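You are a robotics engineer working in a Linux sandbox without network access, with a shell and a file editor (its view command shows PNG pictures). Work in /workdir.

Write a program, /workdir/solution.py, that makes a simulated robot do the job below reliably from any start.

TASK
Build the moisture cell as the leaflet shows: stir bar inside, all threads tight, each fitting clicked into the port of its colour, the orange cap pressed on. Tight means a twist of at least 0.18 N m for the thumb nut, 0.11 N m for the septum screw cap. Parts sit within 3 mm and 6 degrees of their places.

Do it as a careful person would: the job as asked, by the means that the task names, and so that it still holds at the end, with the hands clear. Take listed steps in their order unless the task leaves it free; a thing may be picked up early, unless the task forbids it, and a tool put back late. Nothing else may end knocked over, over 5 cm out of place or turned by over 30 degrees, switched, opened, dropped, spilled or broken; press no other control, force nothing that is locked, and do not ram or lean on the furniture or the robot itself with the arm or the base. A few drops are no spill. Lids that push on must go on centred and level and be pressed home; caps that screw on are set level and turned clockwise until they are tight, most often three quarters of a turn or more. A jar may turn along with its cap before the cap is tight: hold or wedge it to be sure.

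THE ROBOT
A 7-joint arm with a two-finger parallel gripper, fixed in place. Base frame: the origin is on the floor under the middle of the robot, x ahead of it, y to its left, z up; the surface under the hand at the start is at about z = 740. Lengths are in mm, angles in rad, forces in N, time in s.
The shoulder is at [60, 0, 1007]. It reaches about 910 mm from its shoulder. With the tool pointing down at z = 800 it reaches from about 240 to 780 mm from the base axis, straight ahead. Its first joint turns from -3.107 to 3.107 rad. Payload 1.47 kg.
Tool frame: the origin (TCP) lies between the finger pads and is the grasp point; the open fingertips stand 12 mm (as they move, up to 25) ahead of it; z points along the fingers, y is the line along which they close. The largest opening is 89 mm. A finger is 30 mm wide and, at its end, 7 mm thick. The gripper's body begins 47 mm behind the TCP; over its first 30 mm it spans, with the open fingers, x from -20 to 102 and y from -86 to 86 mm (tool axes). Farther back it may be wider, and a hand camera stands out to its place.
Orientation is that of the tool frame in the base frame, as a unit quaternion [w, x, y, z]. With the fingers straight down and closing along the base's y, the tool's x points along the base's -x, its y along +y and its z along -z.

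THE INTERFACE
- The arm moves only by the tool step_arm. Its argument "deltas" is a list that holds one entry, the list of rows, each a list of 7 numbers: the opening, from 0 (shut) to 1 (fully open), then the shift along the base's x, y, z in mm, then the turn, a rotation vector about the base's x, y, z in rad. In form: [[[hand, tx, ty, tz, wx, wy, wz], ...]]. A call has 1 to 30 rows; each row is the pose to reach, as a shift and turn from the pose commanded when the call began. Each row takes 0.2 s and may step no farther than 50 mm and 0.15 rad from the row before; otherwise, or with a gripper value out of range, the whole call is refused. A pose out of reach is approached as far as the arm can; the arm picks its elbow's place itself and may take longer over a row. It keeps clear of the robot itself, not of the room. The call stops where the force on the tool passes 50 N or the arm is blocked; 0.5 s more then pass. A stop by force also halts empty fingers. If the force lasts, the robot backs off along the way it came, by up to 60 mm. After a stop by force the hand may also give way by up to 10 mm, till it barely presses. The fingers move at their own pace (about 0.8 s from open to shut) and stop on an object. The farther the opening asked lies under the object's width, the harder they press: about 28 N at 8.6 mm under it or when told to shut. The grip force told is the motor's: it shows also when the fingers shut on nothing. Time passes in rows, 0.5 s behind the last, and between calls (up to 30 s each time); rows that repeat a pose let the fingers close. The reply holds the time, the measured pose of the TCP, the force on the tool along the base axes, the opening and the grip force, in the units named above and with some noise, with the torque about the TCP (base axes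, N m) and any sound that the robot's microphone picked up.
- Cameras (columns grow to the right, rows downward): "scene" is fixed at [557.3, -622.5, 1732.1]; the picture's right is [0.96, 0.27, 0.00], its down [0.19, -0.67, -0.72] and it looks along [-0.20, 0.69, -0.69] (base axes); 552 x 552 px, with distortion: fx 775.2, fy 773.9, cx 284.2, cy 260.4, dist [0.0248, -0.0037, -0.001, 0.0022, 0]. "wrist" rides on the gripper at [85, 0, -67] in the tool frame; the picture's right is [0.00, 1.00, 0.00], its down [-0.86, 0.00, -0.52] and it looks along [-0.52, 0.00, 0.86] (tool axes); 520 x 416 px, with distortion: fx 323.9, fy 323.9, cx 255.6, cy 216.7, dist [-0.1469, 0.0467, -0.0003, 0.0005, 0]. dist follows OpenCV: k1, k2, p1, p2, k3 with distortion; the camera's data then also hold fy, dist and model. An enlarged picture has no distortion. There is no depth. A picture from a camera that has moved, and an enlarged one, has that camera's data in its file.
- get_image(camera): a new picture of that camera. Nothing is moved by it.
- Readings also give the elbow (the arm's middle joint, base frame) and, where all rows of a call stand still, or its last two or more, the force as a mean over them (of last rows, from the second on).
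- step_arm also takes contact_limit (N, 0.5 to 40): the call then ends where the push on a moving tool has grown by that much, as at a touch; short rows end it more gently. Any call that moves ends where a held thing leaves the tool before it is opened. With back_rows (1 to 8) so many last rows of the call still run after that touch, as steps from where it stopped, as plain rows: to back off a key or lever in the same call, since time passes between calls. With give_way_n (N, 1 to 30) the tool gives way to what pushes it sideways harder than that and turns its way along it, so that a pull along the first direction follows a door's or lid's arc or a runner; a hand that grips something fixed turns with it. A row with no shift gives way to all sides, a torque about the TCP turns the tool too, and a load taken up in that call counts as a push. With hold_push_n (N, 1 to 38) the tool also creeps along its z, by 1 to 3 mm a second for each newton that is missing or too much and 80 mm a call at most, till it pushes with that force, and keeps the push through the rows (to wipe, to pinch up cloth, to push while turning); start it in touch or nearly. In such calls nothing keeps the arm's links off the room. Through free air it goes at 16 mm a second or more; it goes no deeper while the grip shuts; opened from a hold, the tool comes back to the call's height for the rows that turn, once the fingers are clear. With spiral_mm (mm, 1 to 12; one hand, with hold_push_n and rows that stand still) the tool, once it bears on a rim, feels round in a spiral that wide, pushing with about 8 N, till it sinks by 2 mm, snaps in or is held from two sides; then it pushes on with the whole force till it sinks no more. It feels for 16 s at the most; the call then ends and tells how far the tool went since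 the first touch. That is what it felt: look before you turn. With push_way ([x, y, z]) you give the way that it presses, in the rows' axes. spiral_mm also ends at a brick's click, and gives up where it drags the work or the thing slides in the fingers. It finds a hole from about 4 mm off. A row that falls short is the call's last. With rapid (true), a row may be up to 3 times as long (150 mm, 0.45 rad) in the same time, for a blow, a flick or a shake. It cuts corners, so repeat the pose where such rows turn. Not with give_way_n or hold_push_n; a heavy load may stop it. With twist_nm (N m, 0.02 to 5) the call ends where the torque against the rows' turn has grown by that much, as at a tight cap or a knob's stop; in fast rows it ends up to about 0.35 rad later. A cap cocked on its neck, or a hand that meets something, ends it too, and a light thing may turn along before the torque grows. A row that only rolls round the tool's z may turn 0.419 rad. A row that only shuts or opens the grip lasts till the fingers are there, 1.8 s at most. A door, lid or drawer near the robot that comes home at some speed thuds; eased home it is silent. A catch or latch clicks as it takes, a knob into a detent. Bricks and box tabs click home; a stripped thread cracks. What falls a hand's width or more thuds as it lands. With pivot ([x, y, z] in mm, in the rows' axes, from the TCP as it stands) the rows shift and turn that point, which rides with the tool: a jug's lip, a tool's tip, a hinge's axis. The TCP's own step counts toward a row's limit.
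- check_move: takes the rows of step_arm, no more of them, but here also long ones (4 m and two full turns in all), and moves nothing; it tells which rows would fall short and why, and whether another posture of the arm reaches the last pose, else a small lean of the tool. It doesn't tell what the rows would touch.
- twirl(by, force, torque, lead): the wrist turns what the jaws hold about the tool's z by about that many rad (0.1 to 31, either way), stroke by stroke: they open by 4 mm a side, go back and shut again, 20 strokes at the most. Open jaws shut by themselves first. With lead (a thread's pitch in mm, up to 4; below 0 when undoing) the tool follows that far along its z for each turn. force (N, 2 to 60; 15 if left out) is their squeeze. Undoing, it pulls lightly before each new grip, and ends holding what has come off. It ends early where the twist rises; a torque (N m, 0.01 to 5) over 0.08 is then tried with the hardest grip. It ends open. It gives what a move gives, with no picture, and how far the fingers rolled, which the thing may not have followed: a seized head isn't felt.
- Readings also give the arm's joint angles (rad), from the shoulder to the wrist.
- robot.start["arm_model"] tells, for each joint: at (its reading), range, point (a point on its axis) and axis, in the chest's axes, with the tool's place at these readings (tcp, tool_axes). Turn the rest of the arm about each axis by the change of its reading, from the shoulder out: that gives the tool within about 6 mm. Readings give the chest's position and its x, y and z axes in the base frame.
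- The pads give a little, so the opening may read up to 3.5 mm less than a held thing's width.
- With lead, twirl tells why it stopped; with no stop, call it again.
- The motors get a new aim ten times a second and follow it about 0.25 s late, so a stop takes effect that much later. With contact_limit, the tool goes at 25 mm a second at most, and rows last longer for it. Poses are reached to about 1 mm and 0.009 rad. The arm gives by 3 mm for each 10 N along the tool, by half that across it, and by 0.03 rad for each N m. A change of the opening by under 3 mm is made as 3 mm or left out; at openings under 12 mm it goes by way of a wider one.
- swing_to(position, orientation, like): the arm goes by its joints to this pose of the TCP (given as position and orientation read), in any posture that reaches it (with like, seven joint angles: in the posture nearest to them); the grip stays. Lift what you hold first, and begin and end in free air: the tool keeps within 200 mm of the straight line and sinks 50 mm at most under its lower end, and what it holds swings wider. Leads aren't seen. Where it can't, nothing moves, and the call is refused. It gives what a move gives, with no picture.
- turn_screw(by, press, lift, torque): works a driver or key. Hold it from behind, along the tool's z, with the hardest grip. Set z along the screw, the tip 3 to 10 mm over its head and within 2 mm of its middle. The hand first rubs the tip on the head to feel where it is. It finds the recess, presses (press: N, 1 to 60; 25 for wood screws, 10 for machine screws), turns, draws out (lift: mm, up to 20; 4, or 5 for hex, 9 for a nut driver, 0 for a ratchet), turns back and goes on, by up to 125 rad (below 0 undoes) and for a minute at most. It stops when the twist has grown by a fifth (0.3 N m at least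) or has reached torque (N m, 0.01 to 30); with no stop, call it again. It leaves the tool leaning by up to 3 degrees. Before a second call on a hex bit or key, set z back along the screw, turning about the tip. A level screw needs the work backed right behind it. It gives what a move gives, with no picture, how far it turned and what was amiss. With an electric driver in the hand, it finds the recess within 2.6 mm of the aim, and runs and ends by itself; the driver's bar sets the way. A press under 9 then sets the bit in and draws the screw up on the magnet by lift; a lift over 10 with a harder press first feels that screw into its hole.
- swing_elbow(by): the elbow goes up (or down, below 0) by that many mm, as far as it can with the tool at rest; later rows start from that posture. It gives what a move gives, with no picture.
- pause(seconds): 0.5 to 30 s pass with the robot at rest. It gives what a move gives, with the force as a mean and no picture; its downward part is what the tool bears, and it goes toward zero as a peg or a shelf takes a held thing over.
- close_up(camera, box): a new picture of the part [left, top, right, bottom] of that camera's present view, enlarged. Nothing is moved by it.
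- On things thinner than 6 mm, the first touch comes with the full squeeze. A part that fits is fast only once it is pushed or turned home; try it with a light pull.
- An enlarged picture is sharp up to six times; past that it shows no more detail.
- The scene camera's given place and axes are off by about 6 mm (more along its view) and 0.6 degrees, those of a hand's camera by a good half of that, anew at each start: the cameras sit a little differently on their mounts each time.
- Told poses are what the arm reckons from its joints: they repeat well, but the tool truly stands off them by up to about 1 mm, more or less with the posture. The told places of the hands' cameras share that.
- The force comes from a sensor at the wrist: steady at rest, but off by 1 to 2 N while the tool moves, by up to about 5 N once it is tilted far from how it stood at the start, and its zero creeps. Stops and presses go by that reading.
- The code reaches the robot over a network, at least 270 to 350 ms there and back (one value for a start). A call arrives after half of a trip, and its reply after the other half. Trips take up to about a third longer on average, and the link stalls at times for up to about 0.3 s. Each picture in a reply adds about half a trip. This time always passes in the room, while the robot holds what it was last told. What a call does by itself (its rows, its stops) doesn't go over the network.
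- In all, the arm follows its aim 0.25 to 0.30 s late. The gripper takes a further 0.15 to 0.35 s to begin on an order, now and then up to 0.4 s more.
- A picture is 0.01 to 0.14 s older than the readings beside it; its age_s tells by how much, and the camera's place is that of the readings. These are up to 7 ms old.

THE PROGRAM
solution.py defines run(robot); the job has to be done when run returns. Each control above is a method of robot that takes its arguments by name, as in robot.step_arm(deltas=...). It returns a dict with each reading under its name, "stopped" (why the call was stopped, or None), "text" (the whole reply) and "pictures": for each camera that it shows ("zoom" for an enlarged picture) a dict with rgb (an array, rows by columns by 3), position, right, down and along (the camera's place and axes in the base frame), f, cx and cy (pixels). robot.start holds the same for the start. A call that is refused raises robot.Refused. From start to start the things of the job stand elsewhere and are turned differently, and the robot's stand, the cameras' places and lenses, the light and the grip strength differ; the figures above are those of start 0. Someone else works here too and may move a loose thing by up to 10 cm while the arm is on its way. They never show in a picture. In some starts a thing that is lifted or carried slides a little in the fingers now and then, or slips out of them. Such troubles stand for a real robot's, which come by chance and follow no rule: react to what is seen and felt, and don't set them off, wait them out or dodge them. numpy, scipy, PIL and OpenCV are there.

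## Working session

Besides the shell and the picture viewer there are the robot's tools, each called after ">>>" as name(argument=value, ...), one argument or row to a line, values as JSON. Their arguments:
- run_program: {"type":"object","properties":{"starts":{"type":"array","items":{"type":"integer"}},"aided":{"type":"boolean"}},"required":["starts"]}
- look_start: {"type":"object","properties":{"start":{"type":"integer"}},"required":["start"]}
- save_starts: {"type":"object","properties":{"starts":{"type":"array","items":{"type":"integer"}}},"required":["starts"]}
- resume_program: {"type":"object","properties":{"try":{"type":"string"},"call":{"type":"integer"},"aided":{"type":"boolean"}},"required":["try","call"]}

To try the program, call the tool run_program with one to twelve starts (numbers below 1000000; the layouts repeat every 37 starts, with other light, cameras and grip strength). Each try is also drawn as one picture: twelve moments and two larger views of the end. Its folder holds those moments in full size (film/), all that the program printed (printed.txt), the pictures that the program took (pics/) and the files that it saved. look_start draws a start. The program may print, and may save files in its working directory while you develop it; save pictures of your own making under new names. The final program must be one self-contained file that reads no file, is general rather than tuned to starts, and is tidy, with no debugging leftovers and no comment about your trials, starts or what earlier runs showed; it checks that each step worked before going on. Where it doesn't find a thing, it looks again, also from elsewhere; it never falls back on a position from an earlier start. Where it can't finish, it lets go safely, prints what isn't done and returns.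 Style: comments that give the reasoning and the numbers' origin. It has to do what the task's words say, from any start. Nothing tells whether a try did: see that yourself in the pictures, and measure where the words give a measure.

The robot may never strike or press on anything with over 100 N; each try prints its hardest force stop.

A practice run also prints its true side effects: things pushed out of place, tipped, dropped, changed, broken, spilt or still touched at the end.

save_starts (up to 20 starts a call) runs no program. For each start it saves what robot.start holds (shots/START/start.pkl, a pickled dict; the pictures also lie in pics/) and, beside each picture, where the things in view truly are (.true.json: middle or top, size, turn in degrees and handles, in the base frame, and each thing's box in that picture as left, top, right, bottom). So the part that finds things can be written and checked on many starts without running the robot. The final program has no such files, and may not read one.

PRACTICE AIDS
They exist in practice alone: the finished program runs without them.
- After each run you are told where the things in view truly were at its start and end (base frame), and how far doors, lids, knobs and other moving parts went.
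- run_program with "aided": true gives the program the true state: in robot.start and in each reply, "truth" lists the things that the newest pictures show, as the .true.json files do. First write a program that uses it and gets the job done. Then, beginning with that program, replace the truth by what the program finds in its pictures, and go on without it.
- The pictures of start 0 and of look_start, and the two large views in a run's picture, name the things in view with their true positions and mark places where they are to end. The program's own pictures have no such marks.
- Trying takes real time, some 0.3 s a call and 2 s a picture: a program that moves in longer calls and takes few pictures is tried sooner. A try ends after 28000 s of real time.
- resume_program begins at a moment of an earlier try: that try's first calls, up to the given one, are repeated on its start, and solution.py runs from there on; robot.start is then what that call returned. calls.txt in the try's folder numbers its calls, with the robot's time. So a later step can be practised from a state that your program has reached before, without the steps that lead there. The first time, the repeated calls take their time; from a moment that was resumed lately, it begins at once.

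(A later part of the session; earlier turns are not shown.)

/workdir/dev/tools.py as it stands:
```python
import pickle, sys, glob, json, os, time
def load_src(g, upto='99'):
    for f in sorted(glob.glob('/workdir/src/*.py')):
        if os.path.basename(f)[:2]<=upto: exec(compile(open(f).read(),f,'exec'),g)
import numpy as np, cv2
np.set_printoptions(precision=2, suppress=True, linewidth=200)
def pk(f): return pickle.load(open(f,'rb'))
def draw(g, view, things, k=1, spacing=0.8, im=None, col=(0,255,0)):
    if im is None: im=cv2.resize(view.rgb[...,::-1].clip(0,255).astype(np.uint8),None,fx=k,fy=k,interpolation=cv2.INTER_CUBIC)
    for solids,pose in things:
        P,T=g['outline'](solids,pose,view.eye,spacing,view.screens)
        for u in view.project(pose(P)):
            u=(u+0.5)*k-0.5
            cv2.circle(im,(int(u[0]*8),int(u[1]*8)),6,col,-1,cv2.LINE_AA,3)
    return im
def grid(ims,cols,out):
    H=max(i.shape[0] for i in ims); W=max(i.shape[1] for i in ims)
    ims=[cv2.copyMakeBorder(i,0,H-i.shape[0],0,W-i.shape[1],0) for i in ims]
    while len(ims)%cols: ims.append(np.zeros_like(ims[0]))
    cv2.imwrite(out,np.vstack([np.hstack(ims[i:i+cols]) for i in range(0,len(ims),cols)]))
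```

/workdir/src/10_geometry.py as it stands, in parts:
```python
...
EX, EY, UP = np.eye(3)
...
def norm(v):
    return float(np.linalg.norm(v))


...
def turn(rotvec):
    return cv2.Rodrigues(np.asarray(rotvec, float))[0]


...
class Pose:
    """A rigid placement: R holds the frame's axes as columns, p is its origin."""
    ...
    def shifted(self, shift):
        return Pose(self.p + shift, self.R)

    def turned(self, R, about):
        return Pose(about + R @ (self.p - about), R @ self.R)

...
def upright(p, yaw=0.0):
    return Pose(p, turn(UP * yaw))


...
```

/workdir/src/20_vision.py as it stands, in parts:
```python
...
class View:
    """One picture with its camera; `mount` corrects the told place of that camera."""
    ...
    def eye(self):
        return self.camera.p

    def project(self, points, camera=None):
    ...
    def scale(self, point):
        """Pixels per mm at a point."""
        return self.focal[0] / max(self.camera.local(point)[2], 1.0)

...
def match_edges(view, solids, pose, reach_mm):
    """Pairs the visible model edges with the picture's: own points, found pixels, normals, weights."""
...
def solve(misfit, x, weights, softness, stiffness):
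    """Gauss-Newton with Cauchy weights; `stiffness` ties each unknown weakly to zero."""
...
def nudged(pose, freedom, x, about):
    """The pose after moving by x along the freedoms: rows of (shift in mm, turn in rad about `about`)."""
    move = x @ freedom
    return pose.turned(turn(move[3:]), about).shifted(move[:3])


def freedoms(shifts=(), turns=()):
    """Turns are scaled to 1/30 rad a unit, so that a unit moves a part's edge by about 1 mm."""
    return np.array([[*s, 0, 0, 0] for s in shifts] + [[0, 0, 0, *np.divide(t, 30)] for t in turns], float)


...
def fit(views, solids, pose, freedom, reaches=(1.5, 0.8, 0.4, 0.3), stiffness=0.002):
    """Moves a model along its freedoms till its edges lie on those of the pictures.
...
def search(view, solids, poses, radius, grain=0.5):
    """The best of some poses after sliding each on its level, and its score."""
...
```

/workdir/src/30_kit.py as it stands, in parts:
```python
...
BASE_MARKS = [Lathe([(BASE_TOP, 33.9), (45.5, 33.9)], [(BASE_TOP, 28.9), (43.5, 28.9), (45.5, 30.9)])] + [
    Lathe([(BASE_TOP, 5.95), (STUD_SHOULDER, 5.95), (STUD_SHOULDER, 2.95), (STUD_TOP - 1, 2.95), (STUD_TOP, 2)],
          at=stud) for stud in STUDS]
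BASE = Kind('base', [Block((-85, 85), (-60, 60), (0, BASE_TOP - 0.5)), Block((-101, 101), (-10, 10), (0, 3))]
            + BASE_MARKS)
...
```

>>> run_program(
  starts=[0,1,4,5,6,7,8,9,10,11,12,13],
)

```text
start 0: the program ran to its end; ended at 39 s after 23 calls; force stops 0; side effects: none; picture: runs/009_start0/film.png
truly, at the start (base frame, mm): glass cell middle [275.0, 526.0, 776.0], turned 127.0 degrees; cell stir bar middle [179.0, 551.0, 744.0], turned -128.0 degrees; seal ring middle [132.0, 706.0, 746.0], turned -159.0 degrees; cell lid middle [218.0, 284.0, 754.0], turned -63.0 degrees; septum middle [116.0, 377.0, 748.0], turned -105.0 degrees; sieve cartridge middle [505.0, 352.0, 769.0], turned -48.0 degrees; thumb nut middle [340.0, 176.0, 748.0], turned 20.0 degrees; thumb nut middle [244.0, 425.0, 748.0], turned -157.0 degrees; septum screw cap middle [36.0, 594.0, 750.0], turned 139.0 degrees; platinum electrode middle [589.0, 323.0, 798.0], turned -58.0 degrees; dosing tip middle [642.0, 238.0, 795.0], turned -58.0 degrees; drain tube middle [615.0, 280.0, 795.0], turned -58.0 degrees; port stopper middle [358.0, 251.0, 748.0], turned -73.0 degrees; drying tube middle [493.0, -2.0, 750.0], turned 42.0 degrees; drying tube cap middle [419.0, 204.0, 753.0], turned 132.0 degrees; septum stand middle [129.0, 497.0, 747.0], turned -45.0 degrees
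truly, at the end (base frame, mm): glass cell middle [275.0, 526.0, 776.0], turned 127.0 degrees; cell stir bar middle [179.0, 551.0, 744.0], turned -128.0 degrees; seal ring middle [132.0, 706.0, 746.0], turned -159.0 degrees; cell lid middle [218.0, 284.0, 754.0], turned -63.0 degrees; septum middle [116.0, 377.0, 748.0], turned -105.0 degrees; sieve cartridge middle [505.0, 352.0, 769.0], turned -48.0 degrees; thumb nut middle [340.0, 176.0, 748.0], turned 20.0 degrees; thumb nut middle [244.0, 425.0, 748.0], turned -157.0 degrees; septum screw cap middle [36.0, 594.0, 750.0], turned 139.0 degrees; platinum electrode middle [589.0, 323.0, 798.0], turned -58.0 degrees; dosing tip middle [642.0, 238.0, 795.0], turned -58.0 degrees; drain tube middle [615.0, 280.0, 795.0], turned -58.0 degrees; port stopper middle [358.0, 251.0, 748.0], turned -73.0 degrees; drying tube middle [493.0, -2.0, 750.0], turned 42.0 degrees; drying tube cap middle [419.0, 204.0, 753.0], turned 132.0 degrees; moisture cell leaflet middle [523.0, 618.0, 873.0], turned -49.0 degrees

start 1: the program ran to its end; ended at 38 s after 23 calls; force stops 0; side effects: none; picture: runs/009_start1/film.png
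truly, at the start (base frame, mm): glass cell middle [471.0, 603.0, 776.0], turned 167.0 degrees; cell stir bar middle [455.0, 495.0, 744.0], turned 11.0 degrees; seal ring middle [320.0, 621.0, 746.0], turned -80.0 degrees; cell lid middle [280.0, 267.0, 754.0], turned -109.0 degrees; septum middle [433.0, 328.0, 748.0], turned -79.0 degrees; sieve cartridge middle [572.0, -91.0, 769.0], turned 142.0 degrees; thumb nut middle [534.0, 255.0, 748.0], turned 134.0 degrees; thumb nut middle [225.0, 576.0, 748.0], turned 164.0 degrees; septum screw cap middle [530.0, 381.0, 750.0], turned 108.0 degrees; platinum electrode middle [448.0, -32.0, 798.0], turned -83.0 degrees; dosing tip middle [459.0, -132.0, 795.0], turned -83.0 degrees; drain tube middle [453.0, -82.0, 795.0], turned -83.0 degrees; port stopper middle [464.0, 103.0, 749.0], turned 53.0 degrees; drying tube middle [245.0, -173.0, 750.0], turned -127.0 degrees; drying tube cap middle [545.0, -24.0, 753.0], turned 21.0 degrees; moisture cell leaflet middle [727.0, 235.0, 873.0], turned -99.0 degrees
truly, at the end (base frame, mm): glass cell middle [471.0, 603.0, 776.0], turned 167.0 degrees; cell stir bar middle [455.0, 495.0, 744.0], turned 11.0 degrees; seal ring middle [320.0, 621.0, 746.0], turned -80.0 degrees; cell lid middle [280.0, 267.0, 754.0], turned -109.0 degrees; septum middle [433.0, 328.0, 748.0], turned -79.0 degrees; sieve cartridge middle [572.0, -91.0, 769.0], turned 142.0 degrees; thumb nut middle [534.0, 255.0, 748.0], turned 134.0 degrees; thumb nut middle [225.0, 576.0, 748.0], turned 164.0 degrees; septum screw cap middle [530.0, 381.0, 750.0], turned 108.0 degrees; platinum electrode middle [448.0, -32.0, 798.0], turned -83.0 degrees; dosing tip middle [459.0, -132.0, 795.0], turned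 -83.0 degrees; drain tube middle [453.0, -82.0, 795.0], turned -83.0 degrees; port stopper middle [464.0, 103.0, 749.0], turned 53.0 degrees; drying tube middle [245.0, -173.0, 750.0], turned -127.0 degrees; drying tube cap middle [545.0, -24.0, 753.0], turned 21.0 degrees; moisture cell leaflet middle [727.0, 235.0, 873.0], turned -99.0 degrees

start 4: the program ran to its end; ended at 37 s after 23 calls; force stops 0; side effects: none; picture: runs/009_start4/film.png
truly, at the start (base frame, mm): glass cell middle [390.0, 544.0, 776.0], turned 160.0 degrees; cell stir bar middle [373.0, 423.0, 744.0], turned 40.0 degrees; seal ring middle [155.0, 633.0, 746.0], turned 76.0 degrees; cell lid middle [384.0, 209.0, 754.0], turned 111.0 degrees; septum middle [172.0, 413.0, 748.0], turned -64.0 degrees; sieve cartridge middle [698.0, -23.0, 769.0], turned -7.0 degrees; thumb nut middle [209.0, 354.0, 748.0], turned -41.0 degrees; thumb nut middle [-1.0, 482.0, 748.0], turned -49.0 degrees; septum screw cap middle [269.0, 368.0, 750.0], turned -61.0 degrees; platinum electrode middle [673.0, 202.0, 798.0], turned -27.0 degrees; dosing tip middle [762.0, 156.0, 795.0], turned -27.0 degrees; drain tube middle [718.0, 179.0, 795.0], turned -27.0 degrees; port stopper middle [715.0, 40.0, 748.0], turned -118.0 degrees; drying tube middle [658.0, 300.0, 750.0], turned 173.0 degrees; drying tube cap middle [573.0, 0.0, 753.0], turned 46.0 degrees; septum stand middle [235.0, 462.0, 747.0], turned -45.0 degrees
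truly, at the end (base frame, mm): glass cell middle [390.0, 544.0, 776.0], turned 160.0 degrees; cell stir bar middle [373.0, 423.0, 744.0], turned 40.0 degrees; seal ring middle [155.0, 633.0, 746.0], turned 76.0 degrees; cell lid middle [384.0, 209.0, 754.0], turned 111.0 degrees; septum middle [172.0, 413.0, 748.0], turned -64.0 degrees; sieve cartridge middle [698.0, -23.0, 769.0], turned -7.0 degrees; thumb nut middle [209.0, 354.0, 748.0], turned -41.0 degrees; thumb nut middle [-1.0, 482.0, 748.0], turned -49.0 degrees; septum screw cap middle [269.0, 368.0, 750.0], turned -61.0 degrees; platinum electrode middle [673.0, 202.0, 798.0], turned -27.0 degrees; dosing tip middle [762.0, 156.0, 795.0], turned -27.0 degrees; drain tube middle [718.0, 179.0, 795.0], turned -27.0 degrees; port stopper middle [715.0, 40.0, 748.0], turned -118.0 degrees; drying tube middle [658.0, 300.0, 750.0], turned 173.0 degrees; drying tube cap middle [573.0, 0.0, 753.0], turned 46.0 degrees; moisture cell leaflet middle [632.0, 571.0, 873.0], turned -48.0 degrees

start 5: the program ran to its end; ended at 36 s after 23 calls; force stops 0; side effects: none; picture: runs/009_start5/film.png
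truly, at the start (base frame, mm): glass cell middle [526.0, 477.0, 776.0], turned 135.0 degrees; cell stir bar middle [400.0, 569.0, 744.0], turned 21.0 degrees; seal ring middle [159.0, 643.0, 746.0], turned -149.0 degrees; cell lid middle [364.0, 254.0, 754.0], turned -52.0 degrees; septum middle [264.0, 322.0, 748.0], turned 161.0 degrees; sieve cartridge middle [517.0, 242.0, 748.0], turned -42.0 degrees; thumb nut middle [363.0, 450.0, 748.0], turned -126.0 degrees; thumb nut middle [287.0, 674.0, 748.0], turned -103.0 degrees; septum screw cap middle [89.0, 576.0, 750.0], turned 104.0 degrees; platinum electrode middle [647.0, 205.0, 798.0], turned -53.0 degrees; dosing tip middle [706.0, 125.0, 795.0], turned -53.0 degrees; drain tube middle [677.0, 165.0, 795.0], turned -53.0 degrees; port stopper middle [731.0, 225.0, 748.0], turned 165.0 degrees; drying tube middle [602.0, -43.0, 750.0], turned 44.0 degrees; drying tube cap middle [576.0, 26.0, 753.0], turned -88.0 degrees; sieve stand middle [490.0, 80.0, 753.0], turned -45.0 degrees
truly, at the end (base frame, mm): glass cell middle [526.0, 477.0, 776.0], turned 135.0 degrees; cell stir bar middle [400.0, 569.0, 744.0], turned 21.0 degrees; seal ring middle [159.0, 643.0, 746.0], turned -149.0 degrees; cell lid middle [364.0, 254.0, 754.0], turned -52.0 degrees; septum middle [264.0, 322.0, 748.0], turned 161.0 degrees; sieve cartridge middle [517.0, 242.0, 748.0], turned -42.0 degrees; thumb nut middle [363.0, 450.0, 748.0], turned -126.0 degrees; thumb nut middle [287.0, 674.0, 748.0], turned -103.0 degrees; septum screw cap middle [89.0, 576.0, 750.0], turned 104.0 degrees; dosing tip middle [706.0, 125.0, 795.0], turned -53.0 degrees; drain tube middle [677.0, 165.0, 795.0], turned -53.0 degrees; port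 stopper middle [731.0, 225.0, 748.0], turned 165.0 degrees; drying tube middle [602.0, -43.0, 750.0], turned 44.0 degrees; drying tube cap middle [576.0, 26.0, 753.0], turned -88.0 degrees; moisture cell leaflet middle [681.0, 554.0, 873.0], turned -47.0 degrees; electrode holder stand middle [677.0, 165.0, 772.0], turned -53.0 degrees

start 6: the program ran to its end; ended at 36 s after 22 calls; force stops 0; side effects: none; picture: runs/009_start6/film.png
truly, at the start (base frame, mm): glass cell middle [380.0, 608.0, 776.0], turned 32.0 degrees; cell stir bar middle [166.0, 687.0, 744.0], turned -110.0 degrees; seal ring middle [62.0, 629.0, 746.0], turned 151.0 degrees; cell lid middle [308.0, 383.0, 754.0], turned -64.0 degrees; septum middle [234.0, 783.0, 748.0], turned 146.0 degrees; sieve cartridge middle [587.0, 106.0, 769.0], turned -149.0 degrees; thumb nut middle [323.0, 721.0, 748.0], turned -18.0 degrees; thumb nut middle [248.0, 717.0, 748.0], turned -163.0 degrees; septum screw cap middle [311.0, 537.0, 750.0], turned 103.0 degrees; platinum electrode middle [609.0, 297.0, 798.0], turned -41.0 degrees; dosing tip middle [684.0, 231.0, 795.0], turned -41.0 degrees; drain tube middle [647.0, 264.0, 795.0], turned -41.0 degrees; port stopper middle [658.0, 372.0, 748.0], turned 108.0 degrees; drying tube middle [379.0, 281.0, 750.0], turned 44.0 degrees; drying tube cap middle [425.0, 280.0, 753.0], turned 9.0 degrees; septum stand middle [200.0, 568.0, 747.0], turned -45.0 degrees
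truly, at the end (base frame, mm): glass cell middle [380.0, 608.0, 776.0], turned 32.0 degrees; cell lid middle [308.0, 383.0, 754.0], turned -64.0 degrees; sieve cartridge middle [587.0, 106.0, 769.0], turned -149.0 degrees; thumb nut middle [323.0, 721.0, 748.0], turned -18.0 degrees; septum screw cap middle [311.0, 537.0, 750.0], turned 103.0 degrees; platinum electrode middle [609.0, 297.0, 798.0], turned -41.0 degrees; dosing tip middle [684.0, 231.0, 795.0], turned -41.0 degrees; drain tube middle [647.0, 264.0, 795.0], turned -41.0 degrees; port stopper middle [658.0, 372.0, 748.0], turned 108.0 degrees; drying tube middle [379.0, 281.0, 750.0], turned 44.0 degrees; drying tube cap middle [425.0, 280.0, 753.0], turned 9.0 degrees; moisture cell leaflet middle [653.0, 596.0, 873.0], turned -40.0 degrees; sieve stand middle [455.0, 186.0, 753.0], turned -45.0 degrees; electrode holder stand middle [647.0, 264.0, 772.0], turned -41.0 degrees; septum stand middle [200.0, 568.0, 747.0], turned -45.0 degrees; stopper stand middle [585.0, 204.0, 754.0], turned -45.0 degrees

start 7: the program ran to its end; ended at 40 s after 23 calls; force stops 0; side effects: none; picture: runs/009_start7/film.png
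truly, at the start (base frame, mm): glass cell middle [421.0, 471.0, 776.0], turned 151.0 degrees; cell stir bar middle [242.0, 313.0, 744.0], turned 57.0 degrees; seal ring middle [163.0, 581.0, 746.0], turned 139.0 degrees; cell lid middle [331.0, 275.0, 754.0], turned 51.0 degrees; septum middle [338.0, 672.0, 748.0], turned 155.0 degrees; sieve cartridge middle [759.0, 18.0, 769.0], turned 132.0 degrees; thumb nut middle [200.0, 362.0, 748.0], turned -136.0 degrees; thumb nut middle [351.0, 619.0, 748.0], turned 121.0 degrees; septum screw cap middle [458.0, 229.0, 750.0], turned 110.0 degrees; platinum electrode middle [694.0, 172.0, 798.0], turned -45.0 degrees; dosing tip middle [764.0, 101.0, 795.0], turned -45.0 degrees; drain tube middle [729.0, 137.0, 795.0], turned -45.0 degrees; port stopper middle [583.0, 125.0, 748.0], turned -66.0 degrees; drying tube middle [830.0, 177.0, 750.0], turned 104.0 degrees; drying tube cap middle [477.0, 138.0, 753.0], turned 131.0 degrees; sieve stand middle [525.0, 45.0, 753.0], turned -45.0 degrees
truly, at the end (base frame, mm): glass cell middle [421.0, 471.0, 776.0], turned 151.0 degrees; cell stir bar middle [242.0, 313.0, 744.0], turned 57.0 degrees; seal ring middle [163.0, 581.0, 746.0], turned 139.0 degrees; cell lid middle [331.0, 275.0, 754.0], turned 51.0 degrees; sieve cartridge middle [759.0, 18.0, 769.0], turned 132.0 degrees; thumb nut middle [200.0, 362.0, 748.0], turned -136.0 degrees; thumb nut middle [351.0, 619.0, 748.0], turned 121.0 degrees; septum screw cap middle [458.0, 229.0, 750.0], turned 110.0 degrees; platinum electrode middle [694.0, 172.0, 798.0], turned -45.0 degrees; dosing tip middle [764.0, 101.0, 795.0], turned -45.0 degrees; drain tube middle [729.0, 137.0, 795.0], turned -45.0 degrees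; port stopper middle [583.0, 125.0, 748.0], turned -66.0 degrees; drying tube middle [830.0, 177.0, 750.0], turned 104.0 degrees; drying tube cap middle [477.0, 138.0, 753.0], turned 131.0 degrees; moisture cell leaflet middle [685.0, 486.0, 873.0], turned -45.0 degrees; septum stand middle [271.0, 426.0, 747.0], turned -45.0 degrees

start 8: the program ran to its end; ended at 38 s after 24 calls; force stops 0; side effects: none; picture: runs/009_start8/film.png
truly, at the start (base frame, mm): glass cell middle [381.0, 589.0, 776.0], turned 103.0 degrees; cell stir bar middle [158.0, 586.0, 744.0], turned -151.0 degrees; seal ring middle [276.0, 721.0, 746.0], turned -21.0 degrees; cell lid middle [337.0, 264.0, 754.0], turned -13.0 degrees; septum middle [129.0, 559.0, 748.0], turned 125.0 degrees; sieve cartridge middle [256.0, 368.0, 769.0], turned 57.0 degrees; thumb nut middle [139.0, 453.0, 748.0], turned 29.0 degrees; thumb nut middle [109.0, 661.0, 748.0], turned -141.0 degrees; septum screw cap middle [287.0, 440.0, 750.0], turned -147.0 degrees; platinum electrode middle [654.0, 201.0, 798.0], turned -54.0 degrees; dosing tip middle [713.0, 121.0, 795.0], turned -54.0 degrees; drain tube middle [683.0, 161.0, 795.0], turned -54.0 degrees; port stopper middle [628.0, 348.0, 748.0], turned -64.0 degrees; drying tube middle [753.0, 263.0, 750.0], turned -22.0 degrees; drying tube cap middle [557.0, 467.0, 753.0], turned 87.0 degrees; septum stand middle [200.0, 497.0, 747.0], turned -45.0 degrees
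truly, at the end (base frame, mm): glass cell middle [381.0, 589.0, 776.0], turned 103.0 degrees; cell lid middle [337.0, 264.0, 754.0], turned -13.0 degrees; sieve cartridge middle [256.0, 368.0, 769.0], turned 57.0 degrees; thumb nut middle [139.0, 453.0, 748.0], turned 29.0 degrees; platinum electrode middle [654.0, 201.0, 798.0], turned -54.0 degrees; dosing tip middle [713.0, 121.0, 795.0], turned -54.0 degrees; drain tube middle [683.0, 161.0, 795.0], turned -54.0 degrees; port stopper middle [628.0, 348.0, 748.0], turned -64.0 degrees; drying tube middle [753.0, 263.0, 750.0], turned -22.0 degrees; drying tube cap middle [557.0, 467.0, 753.0], turned 87.0 degrees; sieve stand middle [455.0, 115.0, 753.0], turned -45.0 degrees; moisture cell leaflet middle [673.0, 590.0, 873.0], turned -51.0 degrees; stopper stand middle [585.0, 133.0, 754.0], turned -45.0 degrees; electrode holder stand middle [683.0, 161.0, 772.0], turned -54.0 degrees

start 9: the program ran to its end; ended at 35 s after 22 calls; force stops 0; side effects: none; picture: runs/009_start9/film.png
truly, at the start (base frame, mm): glass cell middle [370.0, 560.0, 776.0], turned 98.0 degrees; cell stir bar middle [152.0, 573.0, 744.0], turned 20.0 degrees; seal ring middle [226.0, 691.0, 746.0], turned 17.0 degrees; cell lid middle [348.0, 353.0, 754.0], turned -57.0 degrees; septum middle [237.0, 329.0, 748.0], turned -90.0 degrees; sieve cartridge middle [459.0, 254.0, 769.0], turned -134.0 degrees; thumb nut middle [70.0, 586.0, 748.0], turned -171.0 degrees; thumb nut middle [149.0, 505.0, 748.0], turned 96.0 degrees; septum screw cap middle [213.0, 406.0, 750.0], turned 21.0 degrees; platinum electrode middle [670.0, 331.0, 798.0], turned -63.0 degrees; dosing tip middle [716.0, 242.0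, 795.0], turned -63.0 degrees; drain tube middle [693.0, 286.0, 795.0], turned -63.0 degrees; port stopper middle [366.0, 212.0, 748.0], turned -151.0 degrees; drying tube middle [605.0, 329.0, 750.0], turned -3.0 degrees; drying tube cap middle [565.0, 76.0, 753.0], turned -149.0 degrees; septum stand middle [235.0, 532.0, 747.0], turned -45.0 degrees
truly, at the end (base frame, mm): glass cell middle [370.0, 560.0, 776.0], turned 98.0 degrees; seal ring middle [226.0, 691.0, 746.0], turned 17.0 degrees; cell lid middle [348.0, 353.0, 754.0], turned -57.0 degrees; septum middle [237.0, 329.0, 748.0], turned -90.0 degrees; sieve cartridge middle [459.0, 254.0, 769.0], turned -134.0 degrees; thumb nut middle [149.0, 505.0, 748.0], turned 96.0 degrees; septum screw cap middle [213.0, 406.0, 750.0], turned 21.0 degrees; platinum electrode middle [670.0, 331.0, 798.0], turned -63.0 degrees; dosing tip middle [716.0, 242.0, 795.0], turned -63.0 degrees; drain tube middle [693.0, 286.0, 795.0], turned -63.0 degrees; port stopper middle [366.0, 212.0, 748.0], turned -151.0 degrees; drying tube middle [605.0, 329.0, 750.0], turned -3.0 degrees; drying tube cap middle [565.0, 76.0, 753.0], turned -149.0 degrees; stopper stand middle [595.0, 236.0, 754.0], turned -63.0 degrees; electrode holder stand middle [693.0, 286.0, 772.0], turned -63.0 degrees; moisture cell leaflet middle [654.0, 644.0, 873.0], turned -44.0 degrees

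start 10: the program ran to its end; ended at 38 s after 23 calls; force stops 0; side effects: none; picture: runs/009_start10/film.png
truly, at the start (base frame, mm): glass cell middle [400.0, 443.0, 776.0], turned 44.0 degrees; cell stir bar middle [107.0, 481.0, 744.0], turned 88.0 degrees; seal ring middle [337.0, 583.0, 746.0], turned -37.0 degrees; cell lid middle [379.0, 179.0, 754.0], turned -50.0 degrees; septum middle [341.0, 374.0, 748.0], turned 150.0 degrees; sieve cartridge middle [739.0, -95.0, 769.0], turned -118.0 degrees; thumb nut middle [148.0, 353.0, 748.0], turned -100.0 degrees; thumb nut middle [209.0, 317.0, 748.0], turned 111.0 degrees; septum screw cap middle [10.0, 457.0, 750.0], turned -172.0 degrees; platinum electrode middle [686.0, 109.0, 798.0], turned -53.0 degrees; dosing tip middle [747.0, 29.0, 795.0], turned -53.0 degrees; drain tube middle [717.0, 69.0, 795.0], turned -53.0 degrees; port stopper middle [637.0, -71.0, 748.0], turned -16.0 degrees; drying tube middle [656.0, 242.0, 750.0], turned 78.0 degrees; drying tube cap middle [589.0, 190.0, 753.0], turned -122.0 degrees; septum stand middle [235.0, 391.0, 747.0], turned -45.0 degrees
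truly, at the end (base frame, mm): glass cell middle [400.0, 443.0, 776.0], turned 44.0 degrees; cell stir bar middle [107.0, 481.0, 744.0], turned 88.0 degrees; seal ring middle [337.0, 583.0, 746.0], turned -37.0 degrees; cell lid middle [379.0, 179.0, 754.0], turned -50.0 degrees; septum middle [341.0, 374.0, 748.0], turned 150.0 degrees; sieve cartridge middle [739.0, -95.0, 769.0], turned -118.0 degrees; thumb nut middle [148.0, 353.0, 748.0], turned -100.0 degrees; thumb nut middle [209.0, 317.0, 748.0], turned 111.0 degrees; septum screw cap middle [10.0, 457.0, 750.0], turned -172.0 degrees; platinum electrode middle [686.0, 109.0, 798.0], turned -53.0 degrees; dosing tip middle [747.0, 29.0, 795.0], turned -53.0 degrees; drain tube middle [717.0, 69.0, 795.0], turned -53.0 degrees; port stopper middle [637.0, -71.0, 748.0], turned -16.0 degrees; drying tube middle [656.0, 242.0, 750.0], turned 78.0 degrees; drying tube cap middle [589.0, 190.0, 753.0], turned -122.0 degrees; sieve stand middle [490.0, 9.0, 753.0], turned -45.0 degrees

start 11: the program ran to its end; ended at 41 s after 24 calls; force stops 0; side effects: none; picture: runs/009_start11/film.png
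truly, at the start (base frame, mm): glass cell middle [387.0, 556.0, 776.0], turned -145.0 degrees; cell stir bar middle [282.0, 494.0, 744.0], turned -141.0 degrees; seal ring middle [71.0, 603.0, 746.0], turned -166.0 degrees; cell lid middle [309.0, 301.0, 754.0], turned 145.0 degrees; septum middle [284.0, 446.0, 748.0], turned -150.0 degrees; sieve cartridge middle [415.0, 221.0, 769.0], turned -27.0 degrees; thumb nut middle [185.0, 404.0, 748.0], turned -132.0 degrees; thumb nut middle [232.0, 574.0, 748.0], turned -43.0 degrees; septum screw cap middle [129.0, 379.0, 750.0], turned -100.0 degrees; platinum electrode middle [628.0, 289.0, 798.0], turned -50.0 degrees; dosing tip middle [692.0, 213.0, 795.0], turned -50.0 degrees; drain tube middle [660.0, 251.0, 795.0], turned -50.0 degrees; port stopper middle [462.0, 36.0, 748.0], turned 139.0 degrees; drying tube middle [536.0, 154.0, 750.0], turned 130.0 degrees; drying tube cap middle [384.0, 157.0, 753.0], turned -20.0 degrees; septum stand middle [200.0, 497.0, 747.0], turned -45.0 degrees
truly, at the end (base frame, mm): glass cell middle [387.0, 556.0, 776.0], turned -145.0 degrees; cell stir bar middle [282.0, 494.0, 744.0], turned -141.0 degrees; seal ring middle [71.0, 603.0, 746.0], turned -166.0 degrees; cell lid middle [309.0, 301.0, 754.0], turned 145.0 degrees; septum middle [284.0, 446.0, 748.0], turned -150.0 degrees; sieve cartridge middle [415.0, 221.0, 769.0], turned -27.0 degrees; thumb nut middle [185.0, 404.0, 748.0], turned -132.0 degrees; thumb nut middle [232.0, 574.0, 748.0], turned -43.0 degrees; septum screw cap middle [129.0, 379.0, 750.0], turned -100.0 degrees; platinum electrode middle [628.0, 289.0, 798.0], turned -50.0 degrees; dosing tip middle [692.0, 213.0, 795.0], turned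 -50.0 degrees; drain tube middle [660.0, 251.0, 795.0], turned -50.0 degrees; port stopper middle [462.0, 36.0, 748.0], turned 139.0 degrees; drying tube middle [536.0, 154.0, 750.0], turned 130.0 degrees; drying tube cap middle [384.0, 157.0, 753.0], turned -20.0 degrees; moisture cell leaflet middle [622.0, 588.0, 873.0], turned -47.0 degrees

start 12: the program ran to its end; ended at 36 s after 22 calls; force stops 0; side effects: none; picture: runs/009_start12/film.png
truly, at the start (base frame, mm): glass cell middle [197.0, 627.0, 776.0], turned 9.0 degrees; cell stir bar middle [368.0, 514.0, 744.0], turned -114.0 degrees; seal ring middle [519.0, 703.0, 746.0], turned 122.0 degrees; cell lid middle [396.0, 297.0, 754.0], turned -51.0 degrees; septum middle [517.0, 470.0, 748.0], turned 59.0 degrees; sieve cartridge middle [654.0, 288.0, 769.0], turned 141.0 degrees; thumb nut middle [254.0, 380.0, 748.0], turned -161.0 degrees; thumb nut middle [434.0, 162.0, 748.0], turned -32.0 degrees; septum screw cap middle [208.0, 428.0, 750.0], turned 147.0 degrees; platinum electrode middle [723.0, 331.0, 798.0], turned -49.0 degrees; dosing tip middle [789.0, 256.0, 795.0], turned -49.0 degrees; drain tube middle [756.0, 293.0, 795.0], turned -49.0 degrees; port stopper middle [552.0, 226.0, 748.0], turned -136.0 degrees; drying tube middle [771.0, 68.0, 750.0], turned -81.0 degrees; drying tube cap middle [657.0, -26.0, 753.0], turned 103.0 degrees; septum stand middle [271.0, 497.0, 747.0], turned -45.0 degrees
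truly, at the end (base frame, mm): glass cell middle [197.0, 627.0, 776.0], turned 9.0 degrees; cell stir bar middle [368.0, 514.0, 744.0], turned -114.0 degrees; seal ring middle [519.0, 703.0, 746.0], turned 122.0 degrees; cell lid middle [396.0, 297.0, 754.0], turned -51.0 degrees; septum middle [517.0, 470.0, 748.0], turned 59.0 degrees; sieve cartridge middle [654.0, 288.0, 769.0], turned 141.0 degrees; thumb nut middle [254.0, 380.0, 748.0], turned -161.0 degrees; thumb nut middle [434.0, 162.0, 748.0], turned -32.0 degrees; septum screw cap middle [208.0, 428.0, 750.0], turned 147.0 degrees; platinum electrode middle [723.0, 331.0, 798.0], turned -49.0 degrees; dosing tip middle [789.0, 256.0, 795.0], turned -49.0 degrees; drain tube middle [756.0, 293.0, 795.0], turned -49.0 degrees; port stopper middle [552.0, 226.0, 748.0], turned -136.0 degrees; drying tube middle [771.0, 68.0, 750.0], turned -81.0 degrees; drying tube cap middle [657.0, -26.0, 753.0], turned 103.0 degrees; septum stand middle [271.0, 497.0, 747.0], turned -45.0 degrees

start 13: the program ran to its end; ended at 36 s after 23 calls; force stops 0; side effects: none; picture: runs/009_start13/film.png
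truly, at the start (base frame, mm): glass cell middle [322.0, 501.0, 776.0], turned -5.0 degrees; cell stir bar middle [34.0, 530.0, 744.0], turned -22.0 degrees; seal ring middle [269.0, 646.0, 746.0], turned 97.0 degrees; cell lid middle [245.0, 311.0, 754.0], turned -52.0 degrees; septum middle [435.0, 446.0, 748.0], turned -41.0 degrees; sieve cartridge middle [344.0, 175.0, 769.0], turned 134.0 degrees; thumb nut middle [384.0, 214.0, 748.0], turned 87.0 degrees; thumb nut middle [-60.0, 545.0, 748.0], turned -47.0 degrees; septum screw cap middle [184.0, 422.0, 750.0], turned -79.0 degrees; platinum electrode middle [569.0, 232.0, 798.0], turned -48.0 degrees; dosing tip middle [635.0, 158.0, 795.0], turned -48.0 degrees; drain tube middle [602.0, 195.0, 795.0], turned -48.0 degrees; port stopper middle [617.0, 277.0, 748.0], turned -172.0 degrees; drying tube middle [609.0, 46.0, 750.0], turned 22.0 degrees; drying tube cap middle [473.0, 415.0, 753.0], turned 153.0 degrees; sieve stand middle [384.0, 115.0, 753.0], turned -45.0 degrees
truly, at the end (base frame, mm): glass cell middle [322.0, 501.0, 776.0], turned -5.0 degrees; seal ring middle [269.0, 646.0, 746.0], turned 97.0 degrees; cell lid middle [245.0, 311.0, 754.0], turned -52.0 degrees; septum middle [435.0, 446.0, 748.0], turned -41.0 degrees; sieve cartridge middle [344.0, 175.0, 769.0], turned 134.0 degrees; thumb nut middle [384.0, 214.0, 748.0], turned 87.0 degrees; septum screw cap middle [184.0, 422.0, 750.0], turned -79.0 degrees; platinum electrode middle [569.0, 232.0, 798.0], turned -48.0 degrees; dosing tip middle [635.0, 158.0, 795.0], turned -48.0 degrees; drain tube middle [602.0, 195.0, 795.0], turned -48.0 degrees; port stopper middle [617.0, 277.0, 748.0], turned -172.0 degrees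; drying tube middle [609.0, 46.0, 750.0], turned 22.0 degrees; drying tube cap middle [473.0, 415.0, 753.0], turned 153.0 degrees; moisture cell leaflet middle [631.0, 503.0, 873.0], turned -44.0 degrees; sieve stand middle [384.0, 115.0, 753.0], turned -45.0 degrees; septum stand middle [129.0, 497.0, 747.0], turned -45.0 degrees
```

```bash
cd /workdir; grep -c . runs/009*/log.txt; grep -h "REFUSED\|False" runs/009*/log.txt; ls -la --time-style=full-iso runs/009*/start.pkl runs/009*/log.txt | cut -c40-
```

```text
runs/009_start0/log.txt:34
runs/009_start1/log.txt:34
runs/009_start10/log.txt:34
runs/009_start11/log.txt:35
runs/009_start12/log.txt:33
runs/009_start13/log.txt:34
runs/009_start4/log.txt:34
runs/009_start5/log.txt:34
runs/009_start6/log.txt:33
runs/009_start7/log.txt:34
runs/009_start8/log.txt:35
runs/009_start9/log.txt:33
2-28 09:28:20.401301161 +0000 runs/009_start0/log.txt
2-28 09:27:03.764058539 +0000 runs/009_start0/start.pkl
2-28 09:27:56.078326410 +0000 runs/009_start1/log.txt
2-28 09:26:40.618711058 +0000 runs/009_start1/start.pkl
2-28 09:28:26.077576921 +0000 runs/009_start10/log.txt
2-28 09:27:10.416234522 +0000 runs/009_start10/start.pkl
2-28 09:27:34.466459039 +0000 runs/009_start11/log.txt
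2-28 09:26:17.672894186 +0000 runs/009_start11/start.pkl
2-28 09:27:28.020192283 +0000 runs/009_start12/log.txt
2-28 09:26:18.599079401 +0000 runs/009_start12/start.pkl
2-28 09:28:19.813880196 +0000 runs/009_start13/log.txt
2-28 09:27:06.947334999 +0000 runs/009_start13/start.pkl
2-28 09:27:53.648331235 +0000 runs/009_start4/log.txt
2-28 09:26:40.341573056 +0000 runs/009_start4/start.pkl
2-28 09:27:31.226015572 +0000 runs/009_start5/log.txt
2-28 09:26:17.263091300 +0000 runs/009_start5/start.pkl
2-28 09:27:30.044669832 +0000 runs/009_start6/log.txt
2-28 09:26:14.392559521 +0000 runs/009_start6/start.pkl
2-28 09:28:02.928070292 +0000 runs/009_start7/log.txt
2-28 09:26:43.528096485 +0000 runs/009_start7/start.pkl
2-28 09:27:55.168988315 +0000 runs/009_start8/log.txt
2-28 09:26:40.375353943 +0000 runs/009_start8/start.pkl
2-28 09:28:17.557330060 +0000 runs/009_start9/log.txt
2-28 09:27:06.813574024 +0000 runs/009_start9/start.pkl
```

```bash
cd /workdir/dev && cat >> tools.py <<'EOF'
def folder(i):
    return f'/workdir/runs/006_start{i}' if i in (2,3) else f'/workdir/runs/009_start{i}'
def pics(d):
    fs=sorted(glob.glob(d+'/p[0-9]*.pkl')); return [pk(f) for f in fs]
def truth(i):
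    T=json.load(open(f'/workdir/shots/{i}/pics/000_scene.true.json'))['things']
    return T
EOF
cat > t2.py <<'EOF'
from tools import *
ims=[]
for i in range(1,13):
    P=pics(folder(i)); im=P[1]['rgb'][...,::-1].copy(); cv2.putText(im,str(i),(4,18),0,0.7,(0,255,255),2); ims.append(im)
    print(i,np.median(P[1]['rgb'].reshape(-1,3),0),np.percentile(P[1]['rgb'].reshape(-1,3),95,axis=0), np.median(P[5]['rgb'].reshape(-1,3),0))
grid(ims,4,'../v/a.png')
EOF
python t2.py
```

```text
1 [106. 104.  98.] [205. 195. 181.] [130. 125. 116.]
2 [100. 107. 109.] [174. 174. 171.] [111. 117. 119.]
3 [121. 121. 121.] [180. 177. 176.] [108. 109. 109.]
4 [125. 124. 121.] [193. 185. 181.] [130. 129. 126.]
5 [125. 130. 128.] [199. 197. 193.] [105. 108. 106.]
6 [121. 122. 120.] [196. 194. 188.] [128. 128. 125.]
7 [131. 134. 128.] [199. 199. 192.] [118. 119. 114.]
8 [ 98. 107. 113.] [166. 170. 173.] [111. 118. 123.]
9 [115. 113. 107.] [197. 187. 175.] [117. 114. 107.]
10 [120. 121. 119.] [187. 185. 180.] [117. 117. 117.]
11 [119. 124. 116.] [177. 179. 170.] [116. 120. 112.]
12 [142. 145. 144.] [219. 216. 209.] [150. 151. 148.]
```

View /workdir/v/a.png

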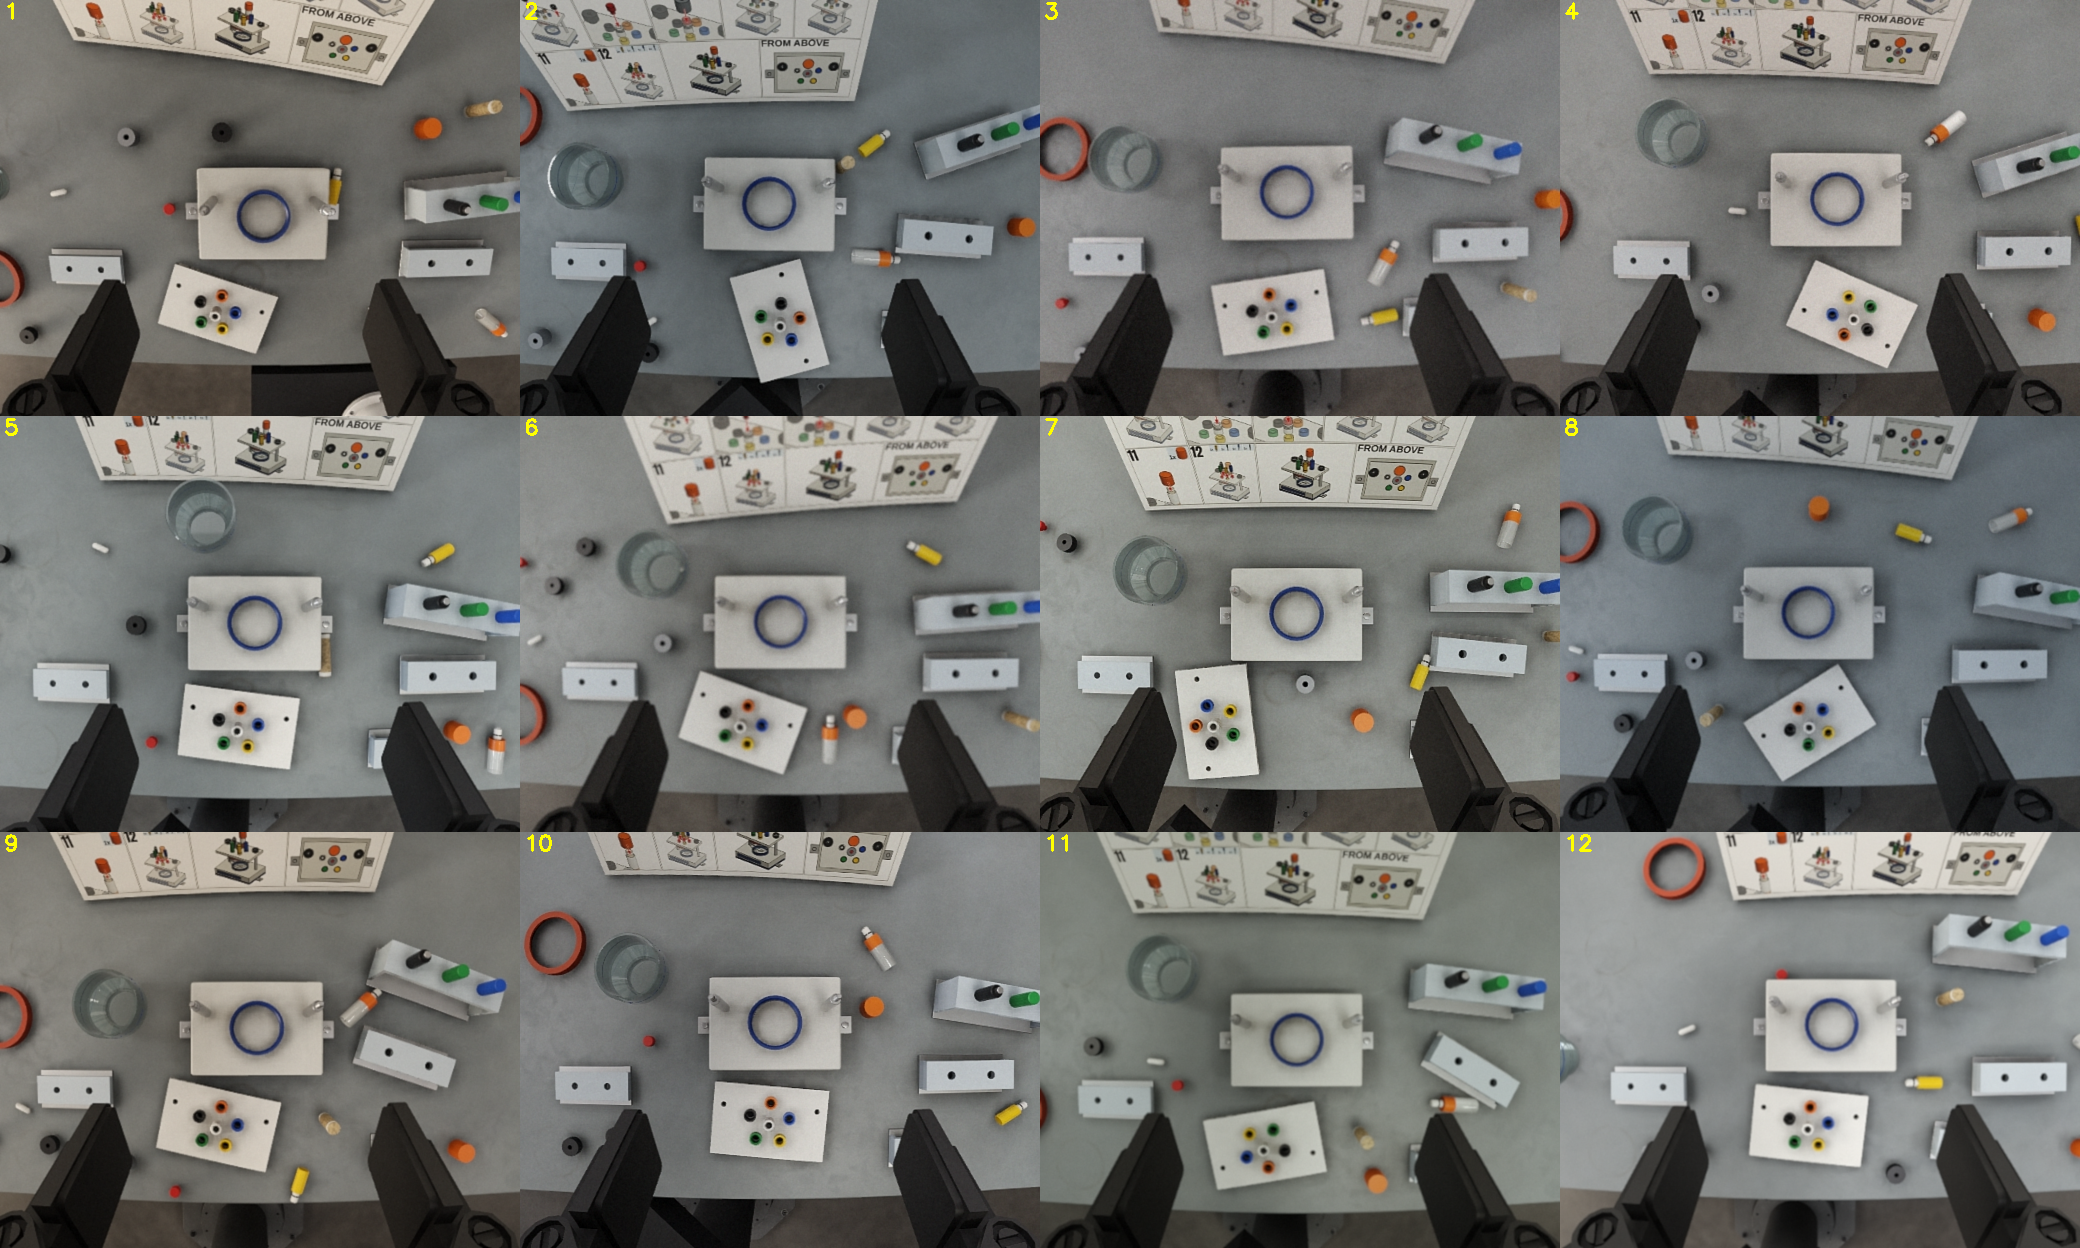

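```bash
cd /workdir/dev && cat > t3.py <<'EOF'
from tools import *
load_src(globals())
def fit_mount(views, base, zfree=True):
    level=freedoms([EX,EY,UP],[UP]); six=freedoms(np.eye(3),np.eye(3)/10)
    seen=[]
    for view in views:
        view.camera=view.told
        cands=[base.shifted(view.camera.axis*d) for d in (-8,0,8)]
        pose,_=search(view,BASE_MARKS,cands,22,0.8)
        pose,q=fit([view],BASE_MARKS,pose,freedoms(np.eye(3),[UP]),(3,2,1,0.6))
        seen.append(pose)
    x=np.zeros(10)
    def unpack(x): return nudged(Pose(),six,x[:6],np.zeros(3)), nudged(base,level,x[6:],base.p)
    for reach in (0.8,1.0,0.6,0.4):
        pairs=[match_edges(v,BASE_MARKS,p,reach) for v,p in zip(views,seen)]
        w=np.concatenate([p[3] for p in pairs])
        def misfit(y):
            m,b=unpack(y)
            return np.concatenate([((v.project(b(P),v.told*m)-f)*n).sum(1)/v.scale(b.p) for v,(P,f,n,_) in zip(views,pairs)])
        st=np.full(10,0.01); st[8]=0.01 if zfree else 1e5
        if reach==0.8: x=solve(misfit,x,w,30,st)
        x=solve(misfit,x,w,0.6,st)
        m,b=unpack(x)
        for v in views: v.camera=v.told*m
        seen=[b]*len(views)
    return m,b,x
out={}
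bases=pk('bases.pkl')
for i in range(14):
    P=pics(folder(i)); views=[View(p) for p in P[3:]]
    base=upright(*bases[i]); t=time.time()
    v=View(P[1]); base,_=search(v,BASE.solids,[base.turned(turn(UP*a),base.p) for a in(-.04,0,.04)],35); base,_=fit([v],BASE.solids,base,freedoms([EX,EY],[UP]),(4,2,1.5))
    m,b,x=fit_mount(views,base)
    res=[fit([v],BASE_MARKS,b,freedoms([EX,EY]),(0.6,0.4)) for v in views]
    print(i,'mount',x[:6],'base',b.p,round(np.degrees(b.yaw),2),'res',np.array([norm(r[0].p-b.p) for r in res]),'q',np.array([r[1] for r in res]).round(1),round(time.time()-t,1))
    m2,b2,x2=fit_mount(views,base,False); print('   z fixed',x2[:6],b2.p)
    out[i]=(m.p,m.R,b.p,b.R)
pickle.dump(out,open('cal.pkl','wb'))
EOF
python t3.py
```

```text
0 mount [ -2.48  -1.63 -11.97   0.96   1.53  -0.78] base [372.27 373.32 740.69] -45.11 res [0.14 0.11 0.07 0.09 0.27 0.33 0.2 ] q [0.9 0.9 0.9 0.9 0.8 0.8 0.9] 0.9
   z fixed [ -2.57  -1.79 -11.57   1.01   1.65  -1.06] [372.27 373.32 740.  ]
1 mount [ 2.35 -1.36 -5.26  1.61 -0.3   1.45] base [428.7  200.48 740.8 ] -90.1 res [0.1  0.07 0.02 0.06 0.02 0.28 0.02] q [0.9 0.8 0.9 0.8 0.9 0.8 0.8] 0.9
   z fixed [ 2.39 -1.27 -4.92  2.01 -0.34  1.31] [428.69 200.47 740.  ]
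2 mount [ 3.4   0.25 -0.66  1.54  0.24 -2.97] base [373.38 372.03 740.23] -44.94 res [0.11 0.18 0.11 0.18 0.17 0.03 0.23 0.16] q [0.9 0.9 0.9 0.8 0.9 0.9 0.9 0.9] 1.0
   z fixed [ 3.41  0.07 -0.56  1.37  0.22 -2.98] [373.38 372.04 740.  ]
3 mount [ 3.25  1.36  2.33  0.06 -1.25  6.76] base [478.8  408.55 739.24] -46.53 res [0.39 0.08 0.29 0.2  0.16 0.29 0.16 0.14] q [0.7 0.9 0.7 0.8 0.7 0.8 0.8 0.7] 1.0
   z fixed [ 2.72  1.38  1.94 -0.11 -0.55  6.25] [478.8  408.51 740.  ]
4 mount [-0.94  0.39 -1.22  1.04  4.25 -3.46] base [480.59 339.02 740.52] -43.87 res [0.06 0.06 0.29 0.18 0.53 0.17 0.29] q [0.9 0.8 0.8 0.9 0.7 0.8 0.8] 0.9
   z fixed [-1.03  0.02 -0.87  0.81  4.35 -3.25] [480.59 338.99 740.  ]
5 mount [-2.11 -2.69  6.06 -0.47  1.36 -0.04] base [480.14 338.57 740.45] -44.61 res [0.21 0.24 0.2  0.14 0.2  0.22 0.15] q [0.9 0.9 0.8 0.9 0.8 0.8 0.8] 0.9
   z fixed [-2.18 -2.82  6.35 -0.48  1.44 -0.16] [480.14 338.56 740.  ]
6 mount [-2.48 -3.29 -1.67 -1.1  -0.46 -0.15] base [445.14 444.16 740.52] -44.8 res [0.2  0.12 0.05 0.12 0.18 0.16 0.1 ] q [0.8 0.8 0.8 0.9 0.8 0.7 0.8] 0.9
   z fixed [-2.4  -3.42 -1.4  -1.07 -0.57 -0.07] [445.12 444.16 740.  ]
7 mount [ 1.95  2.08  0.4   0.5  -1.23  2.14] base [513.89 302.65 740.31] -45.19 res [0.12 0.17 0.11 0.16 0.23 0.21 0.16] q [0.9 0.8 0.9 0.9 0.8 0.9 0.9] 0.9
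   z fixed [ 1.94  2.03  0.58  0.55 -1.22  2.16] [513.89 302.65 740.  ]
8 mount [-2.19  2.18 -5.39  0.1   4.63 -8.4 ] base [443.97 371.49 740.87] -43.15 res [0.13 0.54 0.08 0.14 0.18 0.17 0.09] q [0.8 0.7 0.8 0.9 0.7 0.8 0.8] 0.9
   z fixed [-2.2   1.83 -4.77  0.06  4.65 -8.53] [443.97 371.48 740.  ]
9 mount [ 2.2   1.28  2.25 -2.71  0.41  0.52] base [479.95 408.55 740.47] -44.82 res [0.12 0.17 0.1  0.22 0.08 0.2  0.03] q [0.8 0.9 0.8 0.9 0.8 0.8 0.9] 0.8
   z fixed [ 2.07  1.18  2.47 -2.66  0.58  0.3 ] [479.96 408.54 740.  ]
10 mount [-1.06 -1.13 -0.09 -1.99  0.71 -0.74] base [478.28 267.44 740.78] -44.85 res [0.09 0.2  0.1  0.13 0.12 0.15 0.09] q [0.9 0.9 0.9 0.9 0.8 0.9 0.9] 0.8
   z fixed [-1.28 -1.31  0.3  -1.94  0.98 -1.03] [478.29 267.45 740.  ]
11 mount [-1.12 -1.81 -0.67 -0.22 -0.13 -0.09] base [444.04 372.77 740.76] -45.15 res [0.12 0.09 0.19 0.07 0.14 0.1  0.07] q [0.8 0.8 0.8 0.9 0.8 0.8 0.8] 0.8
   z fixed [-1.08 -1.93 -0.23 -0.1  -0.18 -0.06] [444.04 372.78 740.  ]
12 mount [-1.74  0.93 -2.83  1.05 -0.68  2.79] base [515.03 373.12 740.48] -45.4 res [0.03 0.13 0.06 0.07 0.19 0.44 0.13] q [0.8 0.7 0.8 0.9 0.7 0.8 0.8] 0.9
   z fixed [-1.9   0.69 -2.54  0.92 -0.47  2.49] [515.03 373.14 740.  ]
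13 mount [ 0.71  1.59 -6.59  0.71 -0.12 -0.56] base [373.39 372.75 740.6 ] -45.17 res [0.14 0.06 0.18 0.26 0.08 0.01 0.21] q [0.9 0.8 0.8 0.9 0.8 0.8 0.9] 0.8
   z fixed [ 0.7   1.47 -6.3   0.77 -0.1  -0.64] [373.4  372.74 740.  ]
```

```bash
cd /workdir/dev && cat > t4.py <<'EOF'
from tools import *
load_src(globals())
cal=pk('cal.pkl'); ims=[]
i=8
m=Pose(*cal[i][:2]); b=Pose(*cal[i][2:])
for p in pics(folder(i))[3:9]:
    v=View(p,m); ims.append(draw(globals(),v,[(BASE_MARKS,b)],1.3,3))
grid(ims,3,'../v/a.png')
EOF
python t4.py
```

```text
(no output)
```

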